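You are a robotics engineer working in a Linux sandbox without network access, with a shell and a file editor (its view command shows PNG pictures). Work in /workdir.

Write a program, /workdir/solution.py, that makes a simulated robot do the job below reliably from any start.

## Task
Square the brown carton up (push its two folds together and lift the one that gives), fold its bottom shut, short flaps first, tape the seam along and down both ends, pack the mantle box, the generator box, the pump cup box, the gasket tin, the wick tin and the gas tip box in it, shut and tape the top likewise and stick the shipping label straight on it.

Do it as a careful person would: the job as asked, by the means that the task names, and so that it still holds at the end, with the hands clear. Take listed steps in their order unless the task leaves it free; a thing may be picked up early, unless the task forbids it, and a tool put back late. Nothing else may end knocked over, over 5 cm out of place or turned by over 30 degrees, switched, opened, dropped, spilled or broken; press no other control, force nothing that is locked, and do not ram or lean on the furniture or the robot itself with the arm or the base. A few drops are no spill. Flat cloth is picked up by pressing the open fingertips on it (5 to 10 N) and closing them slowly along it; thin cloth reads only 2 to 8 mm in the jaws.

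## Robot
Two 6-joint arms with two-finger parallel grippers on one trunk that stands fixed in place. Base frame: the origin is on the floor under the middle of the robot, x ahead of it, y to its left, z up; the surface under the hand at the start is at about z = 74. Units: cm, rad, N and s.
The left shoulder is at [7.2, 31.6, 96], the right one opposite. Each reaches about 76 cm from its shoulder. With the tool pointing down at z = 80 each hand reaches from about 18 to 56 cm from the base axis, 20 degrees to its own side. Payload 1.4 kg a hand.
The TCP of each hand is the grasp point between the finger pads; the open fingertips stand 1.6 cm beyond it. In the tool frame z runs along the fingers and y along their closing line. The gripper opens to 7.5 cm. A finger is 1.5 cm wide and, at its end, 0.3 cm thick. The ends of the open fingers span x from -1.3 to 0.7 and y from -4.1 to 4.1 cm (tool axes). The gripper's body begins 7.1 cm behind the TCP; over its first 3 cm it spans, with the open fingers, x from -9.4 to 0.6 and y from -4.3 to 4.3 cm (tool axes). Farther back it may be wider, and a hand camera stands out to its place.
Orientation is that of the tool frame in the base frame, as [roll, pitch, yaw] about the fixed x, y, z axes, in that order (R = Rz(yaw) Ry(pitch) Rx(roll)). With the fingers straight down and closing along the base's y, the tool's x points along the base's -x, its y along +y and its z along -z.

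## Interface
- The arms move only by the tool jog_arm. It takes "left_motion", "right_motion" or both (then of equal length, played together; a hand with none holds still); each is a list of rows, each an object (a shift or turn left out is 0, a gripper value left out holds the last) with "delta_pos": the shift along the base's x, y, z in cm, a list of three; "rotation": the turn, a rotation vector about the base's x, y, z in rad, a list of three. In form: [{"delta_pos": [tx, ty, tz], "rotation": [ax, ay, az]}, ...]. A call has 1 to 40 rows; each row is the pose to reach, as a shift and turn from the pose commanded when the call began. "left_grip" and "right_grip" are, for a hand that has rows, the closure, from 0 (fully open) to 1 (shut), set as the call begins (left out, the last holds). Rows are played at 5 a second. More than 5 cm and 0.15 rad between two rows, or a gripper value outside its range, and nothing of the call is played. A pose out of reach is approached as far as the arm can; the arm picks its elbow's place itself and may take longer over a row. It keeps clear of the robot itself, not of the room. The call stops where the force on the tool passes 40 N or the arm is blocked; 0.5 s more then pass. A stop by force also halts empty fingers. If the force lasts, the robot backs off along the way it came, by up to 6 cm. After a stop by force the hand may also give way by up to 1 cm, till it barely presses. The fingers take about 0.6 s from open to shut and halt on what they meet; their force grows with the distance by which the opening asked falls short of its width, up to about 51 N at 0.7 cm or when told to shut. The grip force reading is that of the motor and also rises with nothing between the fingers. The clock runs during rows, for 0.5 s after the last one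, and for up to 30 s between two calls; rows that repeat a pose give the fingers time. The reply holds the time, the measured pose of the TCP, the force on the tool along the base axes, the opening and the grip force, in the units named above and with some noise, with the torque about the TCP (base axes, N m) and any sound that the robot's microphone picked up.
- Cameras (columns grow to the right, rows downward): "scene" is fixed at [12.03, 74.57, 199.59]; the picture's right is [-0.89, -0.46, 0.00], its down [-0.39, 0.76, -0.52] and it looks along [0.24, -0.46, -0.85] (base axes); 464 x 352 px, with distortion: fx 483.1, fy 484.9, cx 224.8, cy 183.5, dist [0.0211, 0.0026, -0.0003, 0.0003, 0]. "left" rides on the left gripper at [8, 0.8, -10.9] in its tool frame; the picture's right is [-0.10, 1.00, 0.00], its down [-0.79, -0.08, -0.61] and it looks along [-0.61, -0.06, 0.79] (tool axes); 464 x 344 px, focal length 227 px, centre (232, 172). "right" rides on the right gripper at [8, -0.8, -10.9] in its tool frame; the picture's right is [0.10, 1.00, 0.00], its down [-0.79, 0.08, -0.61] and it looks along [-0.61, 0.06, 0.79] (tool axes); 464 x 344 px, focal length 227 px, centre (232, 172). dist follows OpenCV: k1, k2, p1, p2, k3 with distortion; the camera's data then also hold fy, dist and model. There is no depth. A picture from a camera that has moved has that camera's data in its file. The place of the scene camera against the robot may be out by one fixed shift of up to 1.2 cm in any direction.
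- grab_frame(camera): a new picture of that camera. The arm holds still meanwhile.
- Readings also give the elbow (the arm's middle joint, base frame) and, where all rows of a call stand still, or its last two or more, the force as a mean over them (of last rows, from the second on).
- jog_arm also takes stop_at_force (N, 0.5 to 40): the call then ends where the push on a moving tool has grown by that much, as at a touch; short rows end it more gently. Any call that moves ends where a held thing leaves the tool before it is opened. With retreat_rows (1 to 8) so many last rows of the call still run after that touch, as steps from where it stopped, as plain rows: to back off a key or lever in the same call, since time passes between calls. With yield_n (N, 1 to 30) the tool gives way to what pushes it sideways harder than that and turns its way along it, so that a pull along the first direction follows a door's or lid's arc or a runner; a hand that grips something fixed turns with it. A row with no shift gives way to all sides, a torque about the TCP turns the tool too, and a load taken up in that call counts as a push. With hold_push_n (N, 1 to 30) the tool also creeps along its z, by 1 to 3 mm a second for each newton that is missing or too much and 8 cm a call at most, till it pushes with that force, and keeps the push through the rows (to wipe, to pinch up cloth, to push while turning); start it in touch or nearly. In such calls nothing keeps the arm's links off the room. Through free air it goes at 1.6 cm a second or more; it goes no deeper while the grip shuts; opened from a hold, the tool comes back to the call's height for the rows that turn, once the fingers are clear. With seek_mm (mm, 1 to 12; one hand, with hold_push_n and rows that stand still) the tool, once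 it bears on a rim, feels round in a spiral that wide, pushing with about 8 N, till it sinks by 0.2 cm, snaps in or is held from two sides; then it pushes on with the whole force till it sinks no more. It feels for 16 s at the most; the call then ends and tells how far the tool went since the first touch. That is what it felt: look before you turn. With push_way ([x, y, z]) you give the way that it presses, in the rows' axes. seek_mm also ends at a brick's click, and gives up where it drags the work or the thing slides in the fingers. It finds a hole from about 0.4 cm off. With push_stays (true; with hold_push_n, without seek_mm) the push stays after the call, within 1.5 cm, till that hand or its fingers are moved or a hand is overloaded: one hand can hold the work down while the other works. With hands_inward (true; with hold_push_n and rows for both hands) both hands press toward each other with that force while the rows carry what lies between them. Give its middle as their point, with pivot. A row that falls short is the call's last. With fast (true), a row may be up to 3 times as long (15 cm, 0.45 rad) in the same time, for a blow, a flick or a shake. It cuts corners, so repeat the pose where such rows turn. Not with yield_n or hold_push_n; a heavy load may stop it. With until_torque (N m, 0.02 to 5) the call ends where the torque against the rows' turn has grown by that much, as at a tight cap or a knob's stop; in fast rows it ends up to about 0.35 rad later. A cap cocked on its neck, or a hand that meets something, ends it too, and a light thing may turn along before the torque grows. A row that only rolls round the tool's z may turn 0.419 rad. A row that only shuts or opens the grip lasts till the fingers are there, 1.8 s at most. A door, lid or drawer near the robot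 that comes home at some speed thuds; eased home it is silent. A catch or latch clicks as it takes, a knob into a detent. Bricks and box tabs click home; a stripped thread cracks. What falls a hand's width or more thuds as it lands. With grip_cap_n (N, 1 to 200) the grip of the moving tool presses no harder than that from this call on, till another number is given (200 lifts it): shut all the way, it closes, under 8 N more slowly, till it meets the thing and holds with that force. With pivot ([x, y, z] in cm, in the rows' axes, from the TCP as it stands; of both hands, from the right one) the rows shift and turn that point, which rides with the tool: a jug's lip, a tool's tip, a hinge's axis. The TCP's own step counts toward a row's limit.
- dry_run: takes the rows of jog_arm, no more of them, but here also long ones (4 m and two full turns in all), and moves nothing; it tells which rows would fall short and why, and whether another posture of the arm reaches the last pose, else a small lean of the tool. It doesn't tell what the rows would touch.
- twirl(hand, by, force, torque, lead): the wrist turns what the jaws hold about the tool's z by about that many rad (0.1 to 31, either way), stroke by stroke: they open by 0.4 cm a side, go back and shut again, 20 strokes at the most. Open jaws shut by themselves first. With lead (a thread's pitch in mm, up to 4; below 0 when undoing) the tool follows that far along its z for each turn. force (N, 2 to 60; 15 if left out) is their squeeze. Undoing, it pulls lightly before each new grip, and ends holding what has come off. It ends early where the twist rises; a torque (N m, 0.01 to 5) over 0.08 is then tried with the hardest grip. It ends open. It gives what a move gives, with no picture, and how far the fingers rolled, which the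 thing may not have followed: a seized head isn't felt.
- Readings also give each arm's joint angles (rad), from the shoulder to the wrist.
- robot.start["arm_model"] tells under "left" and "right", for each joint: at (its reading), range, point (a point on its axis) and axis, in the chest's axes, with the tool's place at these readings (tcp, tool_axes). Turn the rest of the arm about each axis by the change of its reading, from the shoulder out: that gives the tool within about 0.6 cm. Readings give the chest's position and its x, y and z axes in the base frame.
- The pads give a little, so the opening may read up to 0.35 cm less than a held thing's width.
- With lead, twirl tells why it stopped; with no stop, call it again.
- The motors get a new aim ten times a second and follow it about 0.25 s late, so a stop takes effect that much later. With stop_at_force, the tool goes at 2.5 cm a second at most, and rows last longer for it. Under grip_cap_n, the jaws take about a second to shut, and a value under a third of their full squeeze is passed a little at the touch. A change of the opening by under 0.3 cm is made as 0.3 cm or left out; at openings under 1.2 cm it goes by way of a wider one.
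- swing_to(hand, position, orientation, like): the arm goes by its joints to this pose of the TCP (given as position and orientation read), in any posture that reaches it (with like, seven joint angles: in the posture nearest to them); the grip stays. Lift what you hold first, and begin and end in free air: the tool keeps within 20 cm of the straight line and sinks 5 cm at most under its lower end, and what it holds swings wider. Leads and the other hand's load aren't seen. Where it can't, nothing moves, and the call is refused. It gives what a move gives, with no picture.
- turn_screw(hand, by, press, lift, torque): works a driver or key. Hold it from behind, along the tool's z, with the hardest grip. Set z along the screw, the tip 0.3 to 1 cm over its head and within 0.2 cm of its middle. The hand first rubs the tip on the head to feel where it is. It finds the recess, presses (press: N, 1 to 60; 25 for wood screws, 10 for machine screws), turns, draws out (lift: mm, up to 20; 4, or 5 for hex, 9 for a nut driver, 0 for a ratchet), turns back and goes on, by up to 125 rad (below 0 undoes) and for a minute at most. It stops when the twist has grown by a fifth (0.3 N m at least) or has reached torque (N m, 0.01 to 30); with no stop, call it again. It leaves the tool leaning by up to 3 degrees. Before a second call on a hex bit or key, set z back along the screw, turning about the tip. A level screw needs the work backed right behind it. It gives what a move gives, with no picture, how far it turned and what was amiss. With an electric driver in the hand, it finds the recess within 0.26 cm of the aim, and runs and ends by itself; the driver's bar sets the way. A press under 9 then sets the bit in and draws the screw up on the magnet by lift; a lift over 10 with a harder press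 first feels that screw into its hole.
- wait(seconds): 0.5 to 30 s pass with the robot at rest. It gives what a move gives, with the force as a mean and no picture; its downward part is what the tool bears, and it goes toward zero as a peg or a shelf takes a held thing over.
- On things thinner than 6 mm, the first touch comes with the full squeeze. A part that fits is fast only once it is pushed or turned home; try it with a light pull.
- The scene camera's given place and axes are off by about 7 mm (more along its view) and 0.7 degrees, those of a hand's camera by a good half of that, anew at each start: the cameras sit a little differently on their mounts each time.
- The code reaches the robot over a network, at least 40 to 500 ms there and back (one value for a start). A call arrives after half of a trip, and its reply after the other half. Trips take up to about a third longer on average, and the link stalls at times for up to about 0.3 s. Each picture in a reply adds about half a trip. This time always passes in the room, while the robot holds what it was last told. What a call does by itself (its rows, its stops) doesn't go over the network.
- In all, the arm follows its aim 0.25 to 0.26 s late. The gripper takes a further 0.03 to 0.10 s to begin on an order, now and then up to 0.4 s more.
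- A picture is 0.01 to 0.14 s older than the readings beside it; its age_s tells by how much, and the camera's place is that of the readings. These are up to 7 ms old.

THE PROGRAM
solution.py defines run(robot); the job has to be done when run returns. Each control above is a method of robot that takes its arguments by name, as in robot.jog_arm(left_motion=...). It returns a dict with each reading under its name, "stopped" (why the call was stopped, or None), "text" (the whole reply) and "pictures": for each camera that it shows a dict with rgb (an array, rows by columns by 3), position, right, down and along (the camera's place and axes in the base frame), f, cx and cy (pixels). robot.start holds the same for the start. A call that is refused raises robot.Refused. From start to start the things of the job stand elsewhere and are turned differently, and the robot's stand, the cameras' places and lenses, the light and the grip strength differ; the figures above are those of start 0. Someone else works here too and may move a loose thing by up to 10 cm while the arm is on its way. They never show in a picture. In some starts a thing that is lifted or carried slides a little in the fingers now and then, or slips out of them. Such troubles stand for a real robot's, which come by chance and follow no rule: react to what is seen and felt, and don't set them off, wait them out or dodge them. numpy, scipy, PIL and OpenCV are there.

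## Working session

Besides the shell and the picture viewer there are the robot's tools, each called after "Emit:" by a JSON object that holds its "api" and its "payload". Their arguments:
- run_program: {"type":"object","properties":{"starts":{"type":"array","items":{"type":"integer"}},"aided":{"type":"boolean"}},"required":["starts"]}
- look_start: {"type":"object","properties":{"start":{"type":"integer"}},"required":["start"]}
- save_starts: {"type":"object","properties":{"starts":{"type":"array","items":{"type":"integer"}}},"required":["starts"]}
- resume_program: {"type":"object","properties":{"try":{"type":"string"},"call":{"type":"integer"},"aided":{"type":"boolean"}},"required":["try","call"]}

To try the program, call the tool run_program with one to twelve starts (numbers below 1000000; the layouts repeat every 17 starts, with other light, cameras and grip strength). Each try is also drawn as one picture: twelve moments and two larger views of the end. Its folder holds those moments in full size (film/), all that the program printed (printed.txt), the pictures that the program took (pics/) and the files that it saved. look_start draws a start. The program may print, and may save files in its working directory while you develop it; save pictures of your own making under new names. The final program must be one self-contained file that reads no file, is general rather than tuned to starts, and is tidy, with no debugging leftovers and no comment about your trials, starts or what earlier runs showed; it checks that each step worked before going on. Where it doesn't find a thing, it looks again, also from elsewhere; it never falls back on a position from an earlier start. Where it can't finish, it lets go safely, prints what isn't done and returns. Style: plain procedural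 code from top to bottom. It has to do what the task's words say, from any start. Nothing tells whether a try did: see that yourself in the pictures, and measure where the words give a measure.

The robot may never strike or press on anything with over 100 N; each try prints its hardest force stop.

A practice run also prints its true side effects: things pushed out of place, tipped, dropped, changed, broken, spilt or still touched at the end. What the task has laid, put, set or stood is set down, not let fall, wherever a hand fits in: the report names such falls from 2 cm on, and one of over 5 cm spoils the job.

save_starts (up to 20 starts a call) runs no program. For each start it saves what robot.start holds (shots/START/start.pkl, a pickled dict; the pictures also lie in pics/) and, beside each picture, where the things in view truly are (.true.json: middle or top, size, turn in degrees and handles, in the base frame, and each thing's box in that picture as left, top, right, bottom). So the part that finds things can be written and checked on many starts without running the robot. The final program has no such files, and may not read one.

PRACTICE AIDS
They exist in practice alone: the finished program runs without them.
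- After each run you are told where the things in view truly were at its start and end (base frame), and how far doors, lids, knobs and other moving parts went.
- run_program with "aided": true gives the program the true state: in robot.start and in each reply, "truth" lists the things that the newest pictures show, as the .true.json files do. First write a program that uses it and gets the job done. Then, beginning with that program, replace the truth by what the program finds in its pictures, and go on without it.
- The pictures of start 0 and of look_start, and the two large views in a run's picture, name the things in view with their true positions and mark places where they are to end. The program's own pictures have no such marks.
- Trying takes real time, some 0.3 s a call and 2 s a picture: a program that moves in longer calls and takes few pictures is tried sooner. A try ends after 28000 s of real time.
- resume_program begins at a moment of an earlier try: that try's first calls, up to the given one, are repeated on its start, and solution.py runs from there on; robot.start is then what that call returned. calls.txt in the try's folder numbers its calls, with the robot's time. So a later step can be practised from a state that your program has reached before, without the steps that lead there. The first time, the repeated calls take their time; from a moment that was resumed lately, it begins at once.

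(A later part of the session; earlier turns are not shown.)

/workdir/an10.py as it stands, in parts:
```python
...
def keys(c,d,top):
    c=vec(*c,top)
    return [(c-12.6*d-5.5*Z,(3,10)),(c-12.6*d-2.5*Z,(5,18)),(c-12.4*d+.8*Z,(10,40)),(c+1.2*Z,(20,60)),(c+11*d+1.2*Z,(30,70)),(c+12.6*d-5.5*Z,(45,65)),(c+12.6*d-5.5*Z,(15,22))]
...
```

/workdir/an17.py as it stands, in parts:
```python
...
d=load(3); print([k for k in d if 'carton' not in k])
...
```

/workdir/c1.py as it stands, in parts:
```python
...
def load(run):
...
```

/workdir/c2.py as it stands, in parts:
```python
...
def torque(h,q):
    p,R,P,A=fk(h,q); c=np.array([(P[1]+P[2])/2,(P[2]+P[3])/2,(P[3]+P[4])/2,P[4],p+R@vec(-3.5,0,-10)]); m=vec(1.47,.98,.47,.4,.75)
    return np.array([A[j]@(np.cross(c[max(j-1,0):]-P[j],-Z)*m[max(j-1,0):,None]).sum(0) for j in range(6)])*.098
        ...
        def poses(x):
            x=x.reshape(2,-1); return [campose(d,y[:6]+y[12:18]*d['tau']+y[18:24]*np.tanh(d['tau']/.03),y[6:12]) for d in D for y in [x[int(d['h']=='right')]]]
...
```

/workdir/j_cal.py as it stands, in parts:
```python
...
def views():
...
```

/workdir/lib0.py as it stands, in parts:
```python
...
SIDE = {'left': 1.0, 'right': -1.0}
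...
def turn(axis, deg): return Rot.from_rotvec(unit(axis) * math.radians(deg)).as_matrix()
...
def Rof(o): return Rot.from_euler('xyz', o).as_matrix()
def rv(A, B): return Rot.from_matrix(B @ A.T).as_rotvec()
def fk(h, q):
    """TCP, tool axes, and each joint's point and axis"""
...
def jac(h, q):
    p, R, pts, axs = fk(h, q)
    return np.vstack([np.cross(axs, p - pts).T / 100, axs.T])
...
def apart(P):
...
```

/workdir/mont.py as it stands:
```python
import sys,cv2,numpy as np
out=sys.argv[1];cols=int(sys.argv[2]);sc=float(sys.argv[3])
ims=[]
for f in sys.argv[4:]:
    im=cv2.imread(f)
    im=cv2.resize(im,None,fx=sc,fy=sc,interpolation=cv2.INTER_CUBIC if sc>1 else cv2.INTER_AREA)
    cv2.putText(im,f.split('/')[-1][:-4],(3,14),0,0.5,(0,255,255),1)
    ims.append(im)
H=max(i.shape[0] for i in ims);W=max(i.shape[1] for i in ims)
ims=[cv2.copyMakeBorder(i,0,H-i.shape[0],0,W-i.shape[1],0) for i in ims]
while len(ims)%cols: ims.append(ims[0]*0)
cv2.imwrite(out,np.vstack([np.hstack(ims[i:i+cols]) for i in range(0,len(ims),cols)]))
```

View /workdir/v/m.png

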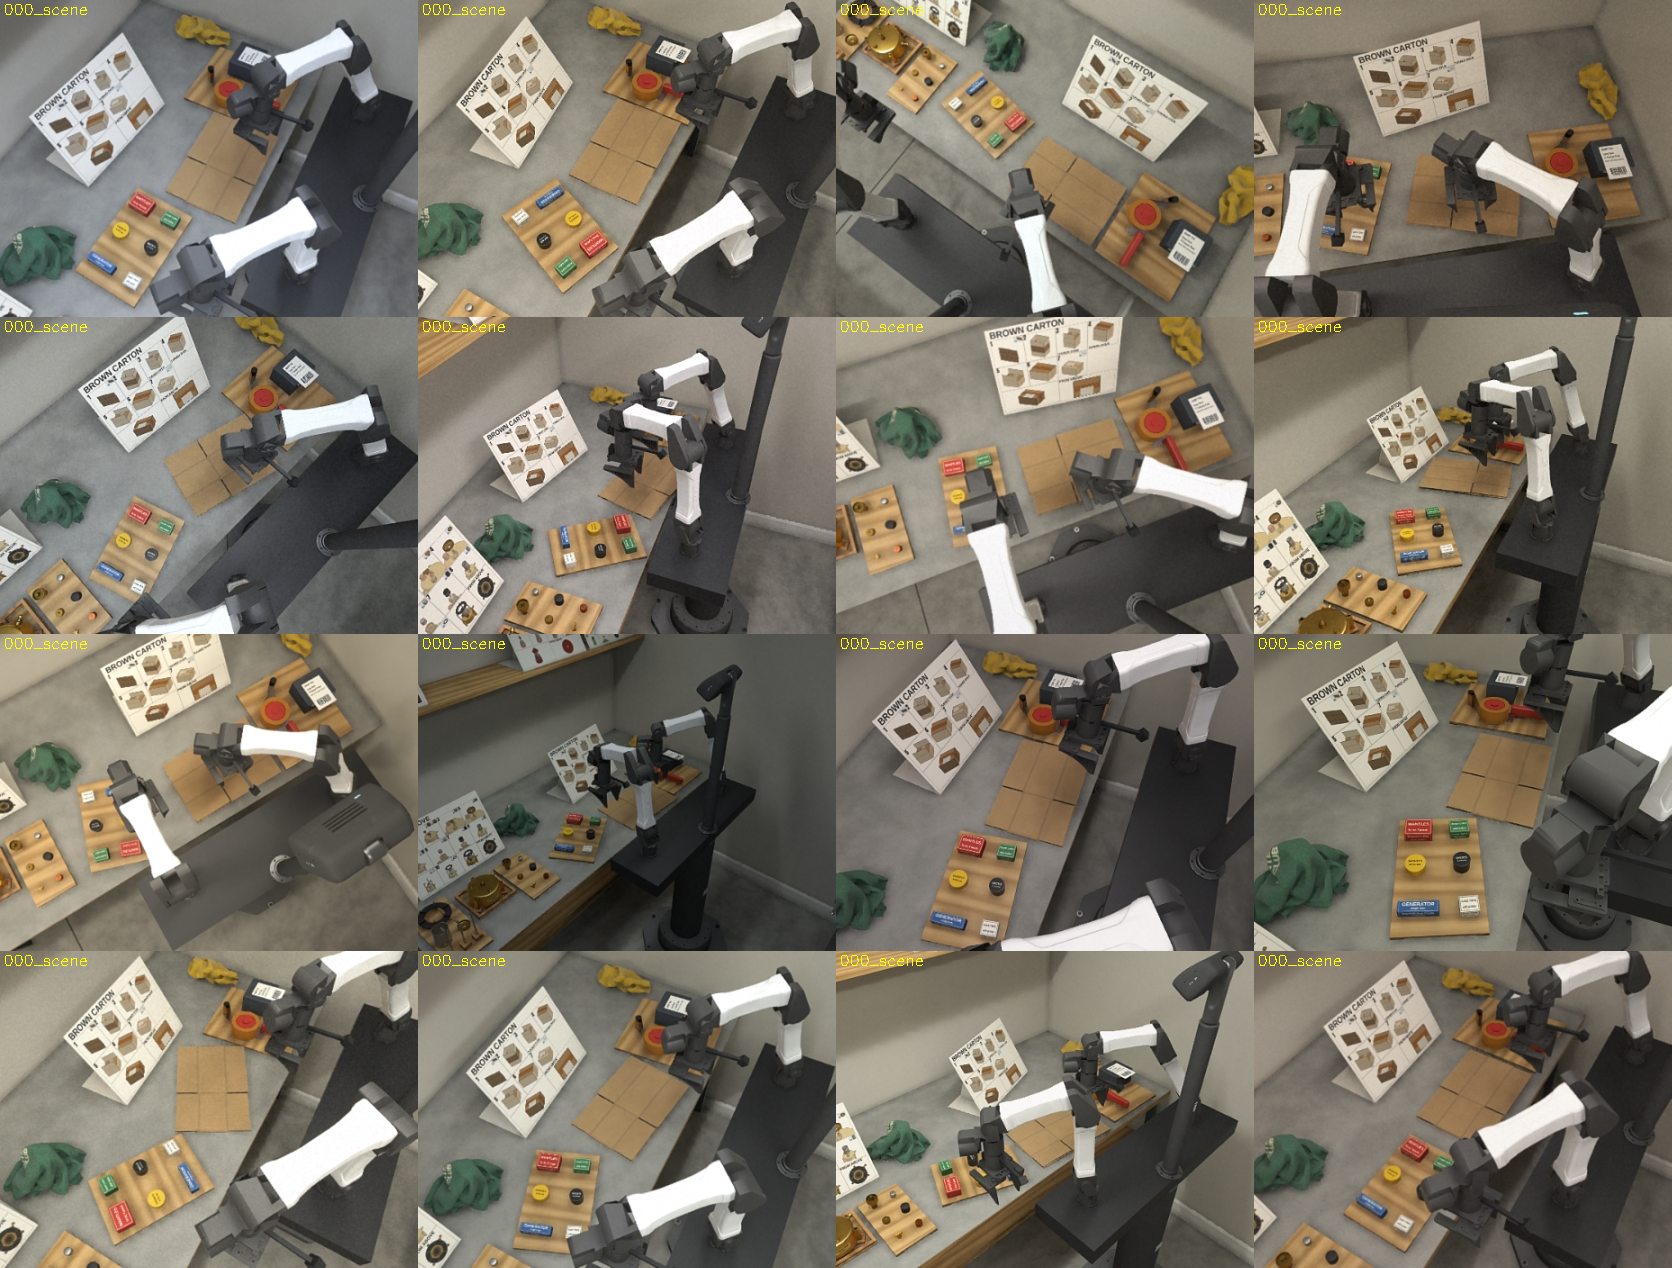

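```bash
cd /workdir; cat > t.py <<'E'
import pickle,cv2,numpy as np
T=[]
for s in (1,8,29):
    D=pickle.load(open('runs/111_start%d/views.pkl'%s,'rb'))
    T.append(np.hstack([D[i]['cam']['rgb'][:,:,::-1] for i in (3,12,27,38)]))
cv2.imwrite('v/m.png',np.vstack(T))
print(D[0]['cam'].keys(), D[0]['truth'][:3])
E
python3 t.py
```

```text
dict_keys(['position', 'right', 'down', 'along', 'f', 'cx', 'cy', 'age_s', 'rgb']) [{'name': 'mantle box', 'centre': [52.2, 62.1, 76.7], 'size': [7.0, 5.0, 3.0], 'yaw': -33.0, 'tilt': 0, 'foot_top_z': [75.2, 78.2]}, {'name': 'brown carton inside', 'top': [44.3, 13.5, 81.8], 'size': [20.8, 13.8], 'yaw': -61.0}, {'name': 'generator box', 'centre': [41.5, 43.4, 76.4], 'size': [9.0, 2.6, 2.4], 'yaw': -33.0, 'tilt': 0, 'foot_top_z': [75.2, 77.6]}]
```

View /workdir/v/m.png

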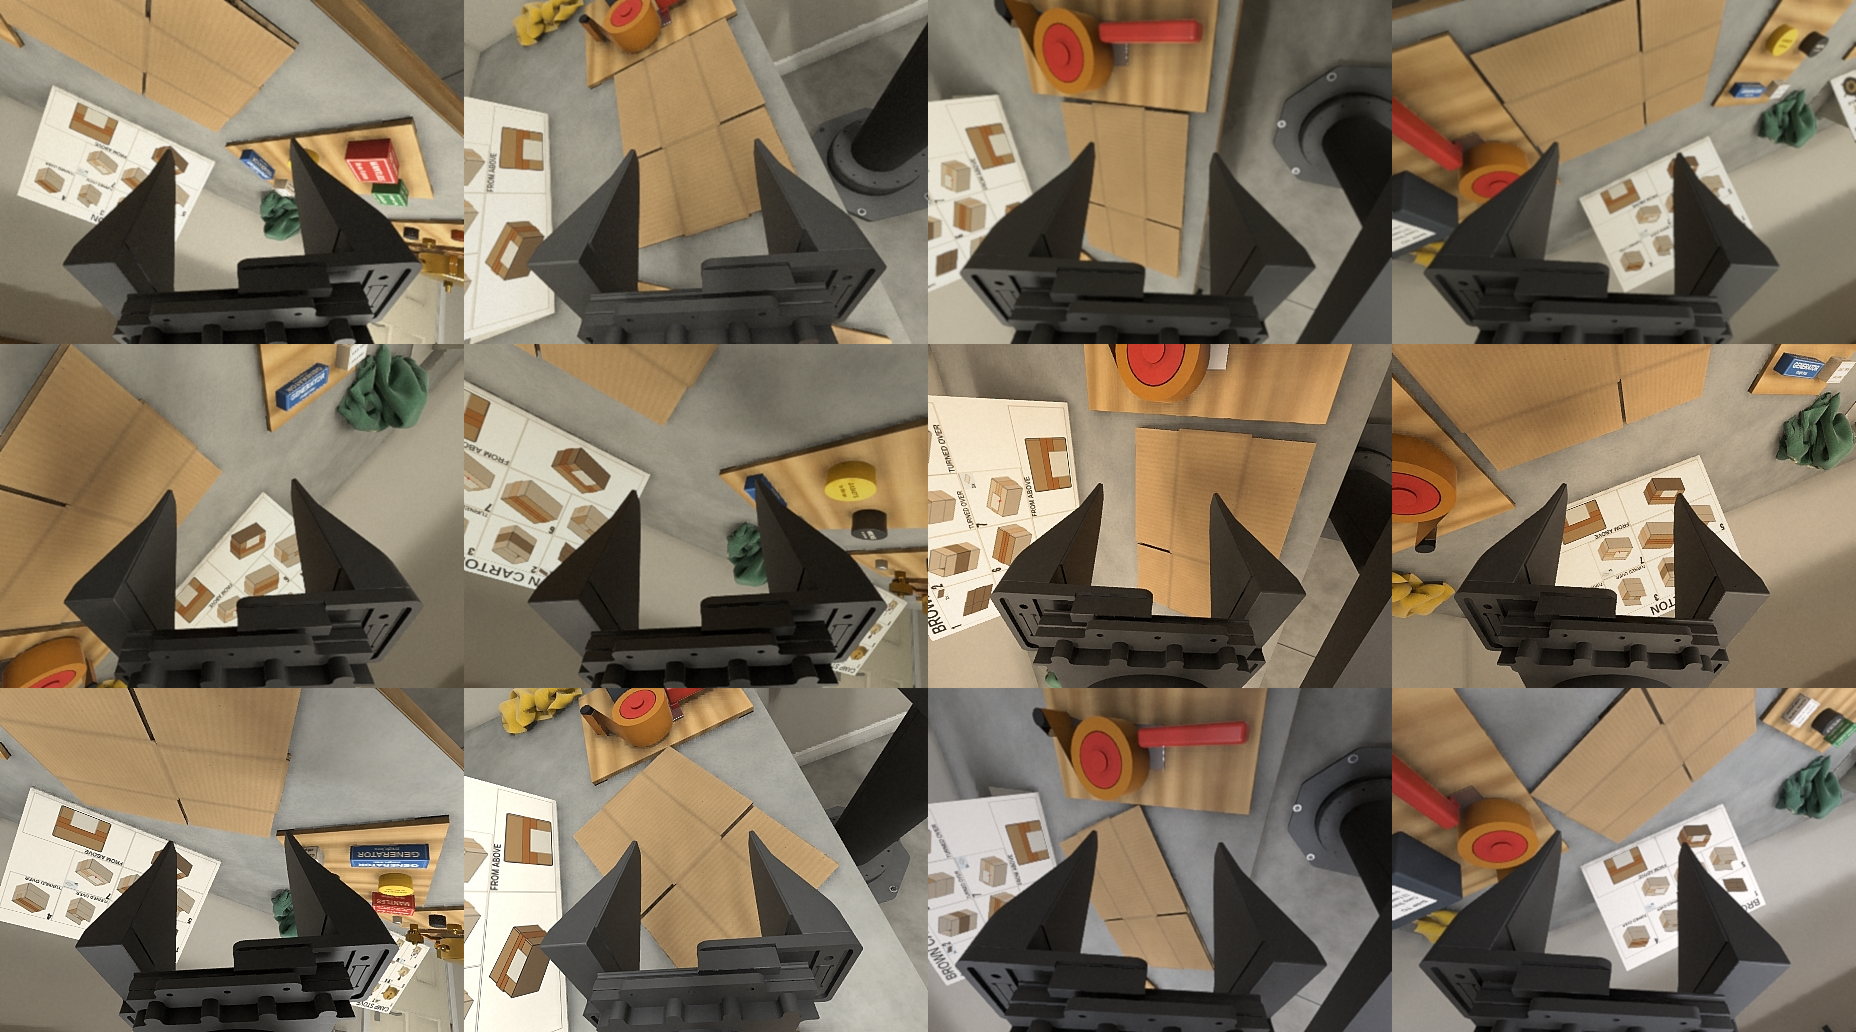

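```bash
cd /workdir; ls runs/102_start1/pics | grep png | tr '\n' ' '; echo; ls runs/097_start1/pics | grep png| tr '\n' ' '; echo; ls runs/106_start1/pics | grep png| tr '\n' ' '; echo; for r in 102_start1 106_start1 107_start1 111_start1 111_start8 111_start29; do ls -l --time-style=full-iso runs/$r runs/$r/pics | awk '{print $7}' | sort | sed -n '/:/p' | sed -n '1p;$p' | tr '\n' ' '; echo $r; done; tail -3 runs/110_start1/calls.txt; ls runs/111_start1
```

```text
280_scene.png 281_scene.png 282_scene.png 292_left.png 293_scene.png 304_left.png 305_scene.png 316_left.png 317_scene.png 327_left.png 328_scene.png 338_left.png 339_scene.png 348_left.png 351_right.png 
203_scene.png 205_scene.png 207_scene.png 209_scene.png 211_scene.png 213_scene.png 215_scene.png 217_scene.png 219_scene.png 221_scene.png 223_scene.png 225_scene.png 227_scene.png 229_scene.png 235_scene.png 240_scene.png 242_right.png 246_left.png 
280_scene.png 281_scene.png 286_scene.png 291_scene.png 292_scene.png 297_scene.png 299_scene.png 301_scene.png 303_scene.png 306_scene.png 310_scene.png 312_scene.png 314_scene.png 316_scene.png 319_scene.png 325_scene.png 327_scene.png 329_scene.png 332_scene.png 333_scene.png 339_scene.png 341_scene.png 343_scene.png 346_scene.png 348_scene.png 352_scene.png 354_scene.png 356_scene.png 358_scene.png 361_scene.png 365_scene.png 367_scene.png 369_scene.png 371_scene.png 374_scene.png 
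00:00:00.000000000 12:45:20.001391586 102_start1
00:00:00.000000000 12:57:07.997417462 106_start1
00:00:00.000000000 13:01:48.073427699 107_start1
00:00:00.000000000 13:13:33.573453484 111_start1
00:00:00.000000000 13:13:36.181453580 111_start8
00:00:00.000000000 13:13:26.029453209 111_start29
489 889.5 s grab_frame
490 889.9 s grab_frame
491 890.2 s grab_frame
calls.txt
film
film.png
log.pkl
pics
printed.txt
solution.py
states.pkl
views.pkl
```

```bash
cd /workdir; python3 mont.py v/m.png 4 1 runs/102_start1/pics/{292,316,348}_left.png runs/102_start1/pics/351_right.png runs/097_start1/pics/242_right.png runs/097_start1/pics/246_left.png runs/106_start1/pics/{292,333}_scene.png
```

```text
(no output)
```

View /workdir/v/m.png

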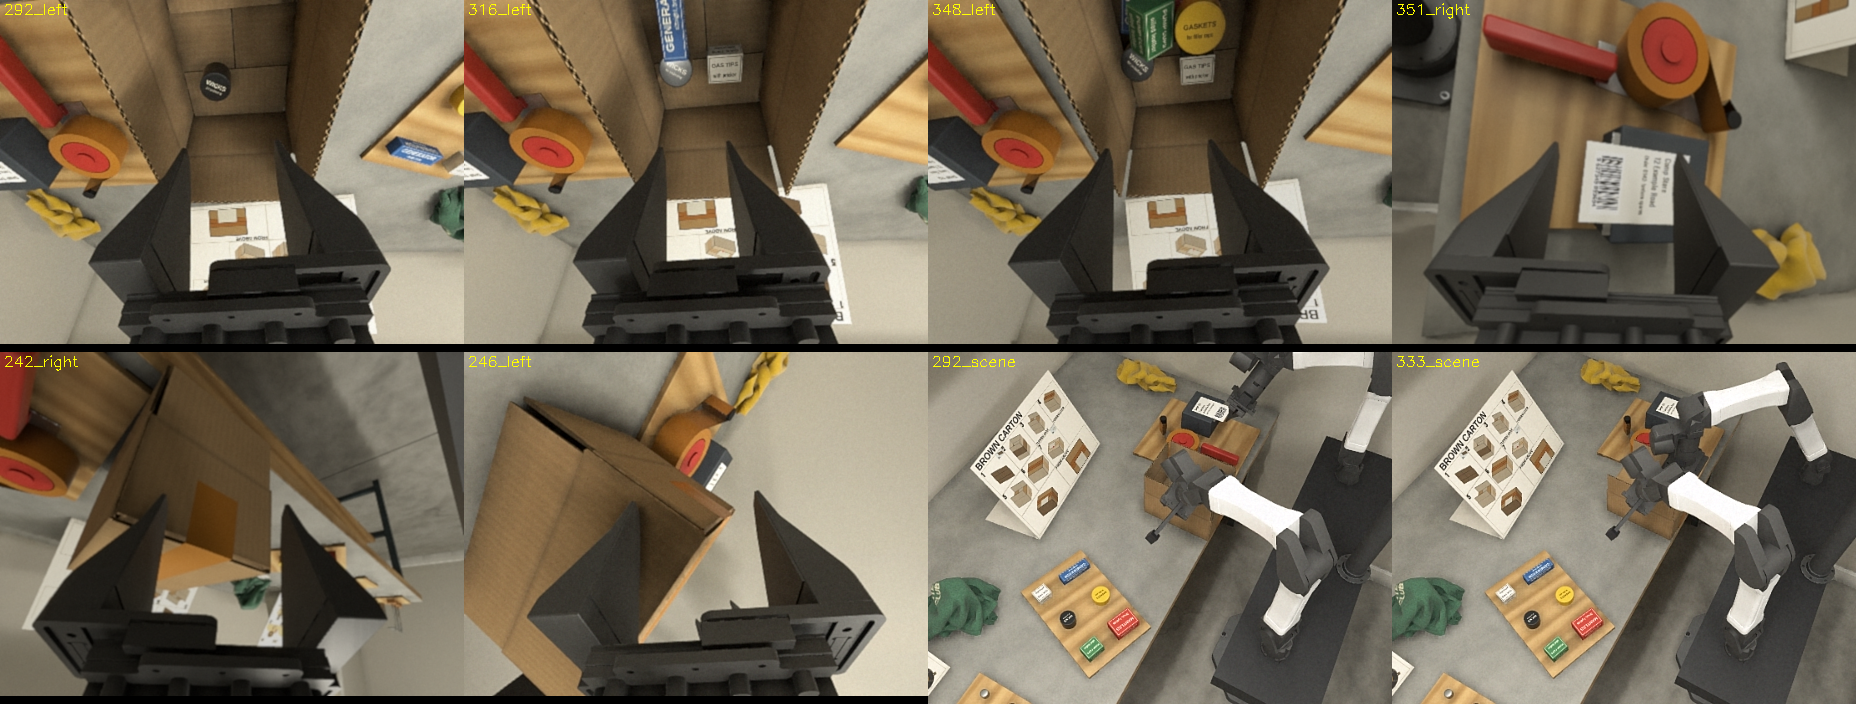

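```bash
cd /workdir; cat > t.py <<'E'
import pickle,numpy as np,lay
exec(open('lib0.py').read())
for s in range(17):
    st=pickle.load(open('shots/%d/start.pkl'%s,'rb')); d=lay.load(s); o=d.get('brown carton inside')
    u=turn(Z,o['yaw'])@X; n=np.cross(Z,u); c=np.array(o['top'])+4.45*n+7.5*u
    out=[]
    for h in SIDE:
        q=np.delete(st[h+'_joint angles'],2); p,R=fk(h,q)[:2]; cam=st['pictures'][h]; Rr=Rof(st[h+'_orientation']); pr=np.array(st[h+'_position'])
        out+=[pr.round(0),'%.2f %.2f'%(np.linalg.norm(p-pr),np.degrees(np.linalg.norm(rv(R,Rr))))]
    print(s,st['chest position'][2],*out,'|',c[:2].round(0),o['yaw'],np.array(d['shipping label']['centre']) if 'shipping label' in d else '',d.get('mantle box',{}).get('foot_top_z'), Rr.T@(np.array(cam['position'])-pr))
for h in SIDE:
    cam=st['pictures'][h]; Rr=Rof(st[h+'_orientation']); print(Rr.T@(np.array(cam['position'])-st[h+'_position']),(Rr.T@np.array([cam['right'],cam['down'],cam['along']]).T).round(4).tolist(),cam['f'],cam['cx'],cam['cy'])
print(st['text'][:1500])
E
python3 t.py; python3 an17.py | head -40
```

```text
0 95.98 [ 18.  53. 103.] 0.08 0.11 [27.  2. 97.] 0.07 0.06 | [41.  2.] -90.0 [ 48.1 -40.1  82.7] [75.2, 78.2] [  8.01  -0.78 -10.93]
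1 95.99 [19. 53. 97.] 0.02 0.06 [27. -2. 99.] 0.05 0.18 | [52.  3.] -88.0 [ 54.4 -39.9  82.7] [75.2, 78.2] [  8.05  -0.79 -10.9 ]
2 96.01 [ 22.  50. 101.] 0.04 0.04 [27. -3. 97.] 0.04 0.05 | [47. -8.] -90.0 [ 51.  -51.5  82.7] [75.2, 78.2] [  8.03  -0.83 -10.92]
3 96.02 [ 29.  27. 101.] 0.03 0.03 [27. -2. 97.] 0.07 0.05 | [38. -4.] -106.0 [ 39.  -53.   82.7] [75.2, 78.2] [  8.06  -0.77 -10.92]
4 96.02 [16. 54. 97.] 0.04 0.12 [27.  3. 97.] 0.08 0.17 | [40.  3.] -104.0 [ 42.8 -41.4  82.7] [75.2, 78.2] [  8.03  -0.75 -10.94]
5 95.99 [ 29.  17. 100.] 0.04 0.15 [27. -3. 99.] 0.03 0.13 | [33. -9.] -103.0 [ 39.8 -58.   82.7] [75.2, 78.2] [  8.04  -0.79 -10.91]
6 95.99 [ 27.  29. 102.] 0.04 0.07 [27.  1. 97.] 0.07 0.20 | [43. -0.] -93.0 [ 44.4 -46.3  82.7] [75.2, 78.2] [  7.99  -0.77 -10.92]
7 95.99 [ 30.  14. 100.] 0.03 0.15 [32. -9. 97.] 0.02 0.03 | [48. -9.] 13.0  [75.2, 78.2] [  8.03  -0.81 -10.92]
8 95.99 [ 27.  28. 103.] 0.03 0.06 [27.  0. 97.] 0.06 0.12 | [37. -3.] -90.0 [ 41.  -46.5  82.7] [75.2, 78.2] [  8.03  -0.77 -10.91]
9 96.01 [32. 23. 97.] 0.03 0.10 [26. -7. 97.] 0.03 0.13 | [40. -7.] -94.0 [ 47.5 -49.8  82.7] [75.2, 78.2] [  8.03  -0.82 -10.9 ]
10 96.03 [ 25.  48. 102.] 0.06 0.07 [ 30. -14.  97.] 0.04 0.05 | [ 46. -13.] -86.0 [ 52.7 -56.   82.7] [75.2, 78.2] [  7.99  -0.78 -10.91]
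11 96.0 [16. 54. 97.] 0.06 0.17 [27.  3. 97.] 0.03 0.11 | [39.  5.] -90.0 [ 47.4 -41.4  82.7] [75.2, 78.2] [  8.    -0.77 -10.93]
12 96.01 [16. 55. 97.] 0.03 0.11 [27.  3. 97.] 0.06 0.07 | [52.  9.] -61.0 [ 50.8 -36.5  82.7] [75.2, 78.2] [  8.01  -0.79 -10.91]
13 96.0 [ 21.  51. 100.] 0.02 0.10 [ 27.  -6. 100.] 0.04 0.13 | [49. -5.] -98.0 [ 50.7 -50.2  82.7] [75.2, 78.2] [  7.99  -0.79 -10.92]
14 96.0 [18. 54. 97.] 0.04 0.09 [27.  3. 97.] 0.03 0.08 | [45.  3.] -95.0 [ 49.1 -43.   82.7] [75.2, 78.2] [  8.03  -0.77 -10.88]
15 95.97 [17. 53. 97.] 0.05 0.12 [27. -2. 97.] 0.02 0.14 | [47.  2.] -90.0 [ 51.  -41.5  82.7] [75.2, 78.2] [  8.04  -0.79 -10.92]
16 96.0 [34. 20. 97.] 0.04 0.08 [27. -7. 97.] 0.04 0.11 | [40. -8.] -91.0  [75.2, 78.2] [  8.01  -0.78 -10.91]
[  7.89   0.7  -10.95] [[-0.0989, -0.7886, -0.6068], [0.9952, -0.0796, -0.0588], [-0.002, -0.6097, 0.7925]] 227.2 232.0 172.0
[  8.01  -0.78 -10.91] [[0.0979, -0.7884, -0.6073], [0.9953, 0.0763, 0.0613], [-0.0021, -0.6105, 0.7922]] 227.2 232.0 172.0
clock: 0.0
left_position: [33.82, 20.46, 96.83]
left_orientation: [-3.138, 0.004, 3.142]
left_contact_force: [0.2, 0.5, 0.8]
left_wrist_torque: [0.0, -0.03, -0.04]
left_gripper_width: 7.5
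left_gripper_force: 0.1
left_joint angles: [0.286, 0.241, 0.0, 1.6, 1.297, 1.569, 0.286]
left_elbow: [14.0, 27.59, 121.58]
right_position: [26.54, -7.07, 96.83]
right_orientation: [-3.141, 0.009, -3.14]
right_contact_force: [0.4, -0.4, -0.8]
right_wrist_torque: [-0.02, 0.0, 0.0]
right_gripper_width: 7.5
right_gripper_force: 0.1
right_joint angles: [0.747, 0.25, 0.0, 1.588, 1.297, 1.576, 0.744]
right_elbow: [12.3, -24.21, 121.6]
chest position: [-0.01, 0.01, 96.0]
chest axes: [[1.0, 0.0, 0.0], [0.0, 1.0, 0.0], [0.0, 0.0, 1.0]]
['mantle box', 'generator box', 'pump cup box', 'gasket tin', 'wick tin', 'gas tip box', 'shipping label', 'order board']
{'name': 'order board', 'centre': [40.8, 35.4, 74.6], 'size': [21.0, 32.0, 1.2], 'yaw': -108.0, 'tilt': 0, 'foot_top_z': [74.0, 75.2], 'box': [212, 0, 397, 188]}
[[ -5.04  10.98   2.1 ]
 [ -4.48 -10.5    1.8 ]
 [  5.46  11.03   2.  ]
 [ -5.53   0.52   1.8 ]
 [  5.51   0.53   2.2 ]
 [  6.47 -10.52   1.9 ]] [-2.0, -2.0, 2.0, -2.0, 2.0, 3.0] [[7.0, 5.0, 3.0], [9.0, 2.6, 2.4], [5.0, 4.0, 2.8], [5.0, 5.0, 2.4], [4.2, 4.2, 3.2], [4.2, 3.6, 2.6]]
0 board [52. 40.] yaw 177 res 0.1 right edge x<54: 24 all 23 | label [48.1, -40.1] -91.0 edge~31 toolL -17 | r [51. 55. 40. 52. 42. 45.] carton [36.2, 9.5] -90.0
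1 board [55. 40.] yaw 69 res 0.0 right edge x<54: 30 all 25 | label [54.4, -39.9] -89.0 edge~37 toolL -16 | r [39. 58. 45. 47. 53. 63.] carton [46.9, 9.9] -88.0
2 board [54. 35.] yaw 169 res 0.0 right edge x<54: 19 all 17 | label [51.0, -51.5] -90.0 edge~34 toolL -28 | r [51. 56. 41. 53. 43. 46.] carton [42.5, -0.2] -90.0
3 board [41. 35.] yaw -108 res 0.0 right edge x<54: 20 all 20 | label [39.0, -53.0] -90.0 edge~22 toolL -30 | r [47. 29. 44. 38. 34. 23.] carton [35.7, 4.9] -106.0
4 board [38. 47.] yaw -161 res 0.0 right edge x<54: 28 all 28 | label [42.8, -41.4] -90.0 edge~26 toolL -18 | r [41. 43. 31. 42. 31. 33.] carton [37.1, 11.5] -104.0
5 board [40. 30.] yaw 125 res 0.1 right edge x<54: 12 all 12 | label [39.8, -58.0] -91.0 edge~23 toolL -35 | r [30. 45. 22. 37. 30. 40.] carton [30.0, -0.8] -103.0
6 board [46. 37.] yaw -98 res 0.1 right edge x<54: 25 all 24 | label [44.4, -46.3] -88.0 edge~27 toolL -23 | r [52. 32. 50. 43. 40. 29.] carton [39.3, 7.7] -93.0
7 board [46. 35.] yaw -143 res 0.0 right edge x<54: 16 all 16 | label [0, 0] 0 edge~-17 toolL 23 | r [51. 41. 43. 45. 36. 30.] carton [41.4, -14.6] 13.0
8 board [40. 41.] yaw 71 res 0.1 right edge x<54: 26 all 26 | label [41.0, -46.5] -90.0 edge~24 toolL -23 | r [24. 43. 32. 33. 39. 48.] carton [32.5, 4.8] -90.0
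9 board [45. 33.] yaw -150 res 0.0 right edge x<54: 13 all 13 | label [47.5, -49.8] -90.0 edge~30 toolL -26 | r [49. 40. 41. 45. 35. 30.] carton [36.4, 0.4] -94.0
10 board [50. 24.] yaw -170 res 0.0 right edge x<54: 7 all 7 | label [52.7, -56.0] -89.0 edge~36 toolL -33 | r [53. 47. 44. 49. 39. 36.] carton [40.9, -6.2] -86.0
11 board [46. 43.] yaw -159 res 0.1 right edge x<54: 25 all 25 | label [47.4, -41.4] -89.0 edge~30 toolL -18 | r [49. 48. 39. 48. 37. 37.] carton [34.9, 12.0] -90.0
12 board [51. 50.] yaw -31 res 0.1 right edge x<54: 31 all 31 | label [50.8, -36.5] -86.0 edge~34 toolL -13 | r [56. 38. 61. 47. 53. 46.] carton [44.3, 13.5] -61.0
13 board [53. 37.] yaw -159 res 0.1 right edge x<54: 18 all 18 | label [50.7, -50.2] -86.0 edge~34 toolL -27 | r [56. 51. 47. 53. 43. 40.] carton [46.0, 3.1] -98.0
14 board [48. 42.] yaw -21 res 0.1 right edge x<54: 24 all 24 | label [49.1, -43.0] -91.0 edge~32 toolL -20 | r [48. 35. 55. 40. 49. 45.] carton [41.0, 11.0] -95.0
15 board [46. 44.] yaw 179 res 0.0 right edge x<54: 28 all 28 | label [51.0, -41.5] -90.0 edge~34 toolL -18 | r [46. 51. 35. 48. 38. 42.] carton [42.5, 9.8] -90.0
16 board [45. 26.] yaw -94 res 0.0 right edge x<54: 15 all 14 | label [0, 0] 0 edge~-17 toolL 23 | r [51. 29. 51. 40. 41. 30.] carton [35.7, -0.7] -91.0
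0 (42, 4) [0, 0, 0, 1, 5, 14] [0, 0, 0, 0, 0, 7]
0 (42, 0) [3, 4, 6, 8, 13, 21] [0, 0, 0, 0, 2, 11]
0 (40, 0) [0, 0, 1, 3, 8, 17] [0, 0, 0, 0, 0, 8]
0 (42, -3) [9, 10, 12, 15, 19, 28] [0, 0, 0, 3, 7, 15]
0 (38, -3) [0, 1, 3, 5, 10, 20] [0, 0, 0, 0, 0, 9]
15 (42, 4) [0, 0, 0, 0, 5, 16] [0, 0, 0, 0, 0, 6]
15 (42, 0) [1, 3, 5, 8, 14, 25] [0, 0, 0, 0, 0, 11]
15 (40, 0) [0, 0, 0, 2, 8, 20] [0, 0, 0, 0, 0, 7]
15 (42, -3) [9, 11, 14, 17, 23, 35] [0, 0, 0, 0, 3, 15]
15 (38, -3) [0, 0, 0, 4, 10, 24] [0, 0, 0, 0, 0, 8]
```

```bash
cd /workdir; cat > t.py <<'E'
exec(open('lib0.py').read())
D=pickle.load(open('runs/111_start8/views.pkl','rb'))
np.set_printoptions(precision=4)
for h in SIDE:
    A=[];B=[];E=[]
    for d in D:
        if d['h']==h:
            q=np.delete(d['r'][h+'_joint angles'],2); p,R=fk(h,q)[:2]; c=d['cam']
            A.append(R.T@(np.array(c['position'])-p)); B.append(R.T@np.array([c['right'],c['down'],c['along']]).T)
    print(np.mean(A,0),np.std(A,0),Rot.from_matrix(B).mean().as_rotvec(),np.std(B,0).max()); print(np.mean(B,0))
print(D[0]['cam']['position'],D[0]['cam']['right'],D[0]['r'])
E
python3 t.py; cat runs/111_start8/pics/*5_left.json | head -30
```

```text
[  8.0425   0.8194 -10.983 ] [0.0579 0.0581 0.044 ] [-0.4968 -0.5475  1.6022] 0.0012304264521437527
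[[-0.098  -0.7868 -0.6093]
 [ 0.9952 -0.0777 -0.0597]
 [-0.0004 -0.6123  0.7907]]
[  8.005   -0.7891 -10.9375] [0.0229 0.0219 0.026 ] [-0.5338 -0.4838  1.4154] 0.001235598660430904
[[ 0.0975 -0.7869 -0.6094]
 [ 0.9953  0.077   0.0599]
 [-0.0002 -0.6123  0.7906]]
[ 18.43  18.1  113.53] [ 0.1308  0.9865 -0.0982] {'left_position': [29.51, 15.79, 106.01], 'left_orientation': [-3.004, 0.332, -3.135], 'left_contact_force': [1.0, -0.1, -1.1], 'left_mean force': [1.4, 0.55, -0.77], 'left_wrist_torque': [-0.02, 0.08, -0.05], 'left_gripper_width': 7.5, 'left_gripper_force': 0.0, 'left_joint angles': [0.49, -0.124, 0.0, 1.623, 1.286, 1.604, 0.468], 'left_elbow': [4.9, 30.59, 122.2], "left joints allow a turn about the tool's z of": [2.793, -1.571], 'chest position': [0.0, 0.0, 95.99], 'chest axes': [[1.0, 0.0, 0.0], [0.0, 1.0, 0.0], [0.0, 0.0, 1.0]]}cat: 'runs/111_start8/pics/*5_left.json': No such file or directory
```

```bash
mkdir -p /workdir/p; cd /workdir; cat > p/p1_geometry.py <<'E'
"""Set up a flat carton, tape its bottom, pack the order, tape its top and label it.

Lengths are in cm, forces in N, angles in degrees (joint angles in rad). A pose is a point and a matrix whose
columns are the tool's axes; a waypoint is a pose, optionally with the force that the hand is to exert there.
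"""
import math

import cv2
import numpy as np

X, Y, Z = np.eye(3)
ZERO = np.zeros(3)
SIDE = {'left': 1.0, 'right': -1.0}
TABLE = 74.0
BOARD = 75.2                      # top of the two boards
HALF_LENGTH, HALF_WIDTH, HEIGHT = 11.0, 7.5, 10.1      # inside of the carton
FLAP, CARD = 7.5, 0.35


class Trouble(Exception):
    """A step did not work."""


# ---------------------------------------------------------------- geometry

def vec(*values):
    return np.array(values, float)


def unit(v):
    return v / np.linalg.norm(v)


def level(v):
    return v * (1, 1, 0)


def sin(degrees):
    return math.sin(math.radians(degrees))


def cos(degrees):
    return math.cos(math.radians(degrees))


def cross(a, b):
    return vec(a[1] * b[2] - a[2] * b[1], a[2] * b[0] - a[0] * b[2], a[0] * b[1] - a[1] * b[0])


def rotation(vector):
    return cv2.Rodrigues(np.asarray(vector, float))[0]


def turn(axis, degrees):
    return rotation(unit(axis) * math.radians(degrees))


def between(A, B):
    """Rotation vector that takes the axes A to the axes B."""
    return cv2.Rodrigues(B @ A.T)[0].ravel()


def tool(z, x):
    """Axes with the given z, and with x as near to the given one as can be."""
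    z = unit(z)
    x = unit(x - z * (x @ z))
    return np.array([x, cross(z, x), z]).T


def tilted(toward, degrees):
    """Straight down, leant toward a level direction."""
    return toward * sin(degrees) - Z * cos(degrees)


def heading(v):
    return math.degrees(math.atan2(v[1], v[0]))


def wrapped(angle, period=360):
    return (angle + period / 2) % period - period / 2


# ---------------------------------------------------------------- the arms

LOW = vec(-2.58, -1.536, 0.27, -1.536, 0.035, -2.06)
HIGH = vec(3.02, 2.06, 3.054, 1.536, 3.107, 2.06)
UPPER_ARM, FOREARM, FOREARM_ANGLE = 26.4, math.hypot(24.5, 6), math.atan2(6, 24.5)
FLANGE = np.array([-Z, Y, X]).T
STIFFNESS = vec(80, 80, 80, 10, 10, 10)                      # of the motors, N m / rad
FRICTION = vec(4.5, 13, 9, 5, 5, 7) / 1000                   # lag that it causes, rad
FLEX = np.radians([0.06, 0.06, 0.05, 0.55, 1.0, 0.6])        # give behind the encoders, rad / N m
LINK_WEIGHTS = vec(14.4, 9.6, 4.6, 3.9, 7.4)
HAND_CAPSULES = np.array([[4.01, -6.49, -3.39, -8.55, 5.74, -0.46, 0.21], [-4.43, 0.57, -7.07, -2.34, 0.46, -16.74, 0.73],
                          [3.52, 1.25, -8.02, 11.33, 0.02, -11.65, 0.6], [-6, -10.24, -11.95, -0.4, 7.65, -9.77, 0.85],
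                          [1.47, -1.59, 7.25, -6.7, -4.31, -4.29, 0.54], [-10.36, -5.82, -10.33, -13.29, 4.26, -13.87, 0.59]])

joint_error = {hand: np.zeros(6) for hand in SIDE}           # true angle less its reading, found by calibrate()
mount_error = {hand: np.zeros(6) for hand in SIDE}           # shift and turn of the hand's camera, likewise


def shoulder(hand):
    return vec(6, 30 * SIDE[hand], 96)


def outward(hand, p):
    return unit(level(p - shoulder(hand)))


def forward(hand, q):
    """TCP, tool axes, and a point on and the axis of each joint."""
    s = SIDE[hand]
    chain = [(shoulder(hand), -s * Z, q[0]), (2 * X, Y, q[1]), (UPPER_ARM * Z, Y, q[2] - math.pi / 2),
             (vec(24.5, 0, 6), Y, q[3]), (7.4 * X, s * Z, q[4] - math.pi / 2), (ZERO, -s * X, q[5])]
    p, R, points, axes = ZERO, np.eye(3), [], []
    for offset, axis, angle in chain:
        p = p + R @ offset
        points.append(p)
        axes.append(R @ axis)
        R = R @ rotation(axis * angle)
    return p + R @ vec(16.63, 0, -4.4), R @ FLANGE, np.array(points), np.array(axes)


def inverse(hand, p, R):
    """Joint angles for a pose; the elbow's goes on below its limit where the pose is too far."""
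    s = SIDE[hand]
    d = p - 16.63 * R[:, 2] - 4.4 * R[:, 0] - shoulder(hand)
    swing = math.atan2(d[1], d[0])
    M = rotation(-swing * Z) @ R @ FLANGE.T
    pitch = math.atan2(-M[2, 0], M[0, 0])
    r, z = math.hypot(d[0], d[1]) - 2 - 7.4 * math.cos(pitch), d[2] + 7.4 * math.sin(pitch)
    c = (r * r + z * z - UPPER_ARM ** 2 - FOREARM ** 2) / (2 * UPPER_ARM * FOREARM)
    bend = math.acos(max(c, -1)) if c < 1 else 3 * (1 - c)
    lift = math.atan2(r, z) - math.atan2(FOREARM * math.sin(bend), UPPER_ARM + FOREARM * math.cos(bend))
    elbow = bend + FOREARM_ANGLE
    return vec(-s * swing, lift, elbow, wrapped(pitch - lift - elbow + math.pi / 2, 2 * math.pi),
               math.pi / 2 + s * math.asin(min(1, max(-1, M[1, 0]))), -s * math.atan2(-M[1, 2], M[1, 1]))


def jacobian(hand, q):
    """Joint torques per unit of force (N) and torque (N m) at the TCP."""
    p, _, points, axes = forward(hand, q)
    return np.hstack([np.cross(axes, p - points) / 100, axes])


def own_weight(hand, q):
    """Joint torques from the arm's weight."""
    p, R, points, axes = forward(hand, q)
    centres = np.vstack([(points[1:4] + points[2:5]) / 2, points[4], p + R @ vec(-3.5, 0, -10)])
    moments = (centres - points[:, None]) * (np.triu(np.ones((6, 5)), -1) * LINK_WEIGHTS)[..., None]
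    return (axes * np.cross(moments.sum(1), -Z)).sum(1) / 100


def margin(hand, p, R, *_):
    """How far a pose stays inside the joints' ranges and off the robot's stand, in rad or tens of cm."""
    q = inverse(hand, p, R)
    read = q - joint_error[hand]
    joints = np.minimum(np.minimum(q, read) - LOW, HIGH - np.maximum(q, read))
    joints[2] *= 0.25 if joints[2] > 0 else 1
    rear = p + np.array([[8, 0, -10.9], [-4.4, 0, -16.63]]) @ R.T
    stand = np.hypot(np.maximum(rear[:, 0] - 21, 0), np.maximum(rear[:, 2] - 83, 0)).min() - 4.8
    return min(joints.min(), stand / 10)


def lean(hand, p, R, wanted=0.09):
    """The axes R, leant away from the shoulder by as little as it takes to reach p."""
    options = [turn(cross(outward(hand, p), Z), angle) @ R for angle in range(0, 62, 2)]
    return next((A for A in options if margin(hand, p, A) > wanted), None) if any(
        margin(hand, p, A) > wanted for A in options) else max(options, key=lambda A: margin(hand, p, A))


def clearance(poses):
    """Room between the two arms beyond what the controller insists on."""
    parts = []
    for hand, (p, R, *_) in poses.items():
        joints = forward(hand, inverse(hand, p, R))[2]
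        mirror = vec(1, SIDE[hand], 1)
        parts.append((np.vstack([p + HAND_CAPSULES[:, :3] * mirror @ R.T, joints[1:4]]),
                      np.vstack([p + HAND_CAPSULES[:, 3:6] * mirror @ R.T, joints[2:5]]),
                      np.r_[HAND_CAPSULES[:, 6], 5.72, 4.06, 2.71]))
    (a, b, r1), (c, d, r2) = parts
    u, v, w = (b - a)[:, None], d - c, a[:, None] - c
    uu, uv, vv, uw, vw = ((m * n).sum(-1) for m, n in ((u, u), (u, v), (v, v), (u, w), (v, w)))
    s = np.clip((uv * vw - vv * uw) / (uu * vv - uv * uv + 1e-9), 0, 1)
    t = np.clip((uv * s + vw) / vv, 0, 1)
    s = np.clip((uv * t - uw) / uu, 0, 1)
    return (np.linalg.norm(w + s[..., None] * u - t[..., None] * v, axis=-1) - r1[:, None] - r2).min()
E
cat > t.py <<'E'
exec(open('p/p1_geometry.py').read())
import c2,time
rng=np.random.default_rng(0)
for h in SIDE:
    q=vec(.3,.5,1.2,.8,1.2,.4); p,R=forward(h,q)[:2]; print(inverse(h,p,R), p-c2.fk(h,q)[0], own_weight(h,q)-c2.torque(h,q), abs(jacobian(h,q).T-c2.jac(h,q)).max())
P={'left':forward('left',q)[:2],'right':forward('right',q)[:2]}
print(clearance(P),c2.apart(P))
for f in (lambda:forward(h,q),lambda:inverse(h,p,R),lambda:margin(h,p,R),lambda:clearance(P),lambda:own_weight(h,q)):
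    t=time.time()
    for i in range(1000): f()
    print(time.time()-t)
import pickle
T=[]
for s in (1,8,29):
    D=pickle.load(open('runs/111_start%d/views.pkl'%s,'rb'))
    for h in SIDE:
        g=np.percentile([d['cam']['rgb'].max(2) for d in D if d['h']==h],85,axis=0); T.append(g<110)
im=np.hstack([np.mean(T[0::2],0),np.mean(T[1::2],0)])*255; im=cv2.cvtColor(im.astype('uint8'),cv2.COLOR_GRAY2BGR); im=cv2.resize(im,None,fx=2,fy=2)
for x in range(0,464,50):
    for k in (0,928): cv2.line(im,(2*x+k,0),(2*x+k,688),(0,160,0)); cv2.putText(im,str(x),(2*x+k,20),0,.5,(0,255,0))
for y in range(0,344,50): cv2.line(im,(0,2*y),(2000,2*y),(0,160,0)); cv2.putText(im,str(y),(0,2*y),0,.5,(0,255,0))
cv2.imwrite('v/m.png',im)
E
python3 t.py
```

```text
[0.3 0.5 1.2 0.8 1.2 0.4] [ 0.   -0.    0.02] [ 0.    0.01  0.01  0.    0.   -0.  ] 2.220446049250313e-16
[0.3 0.5 1.2 0.8 1.2 0.4] [0.   0.   0.02] [ 0.    0.01  0.01  0.    0.   -0.  ] 2.220446049250313e-16
4.485770144929814 (np.float64(4.485770144929814), (np.int64(4), np.int64(4)))
0.07750821113586426
0.014781951904296875
0.028389930725097656
0.2514009475708008
0.10324811935424805
```

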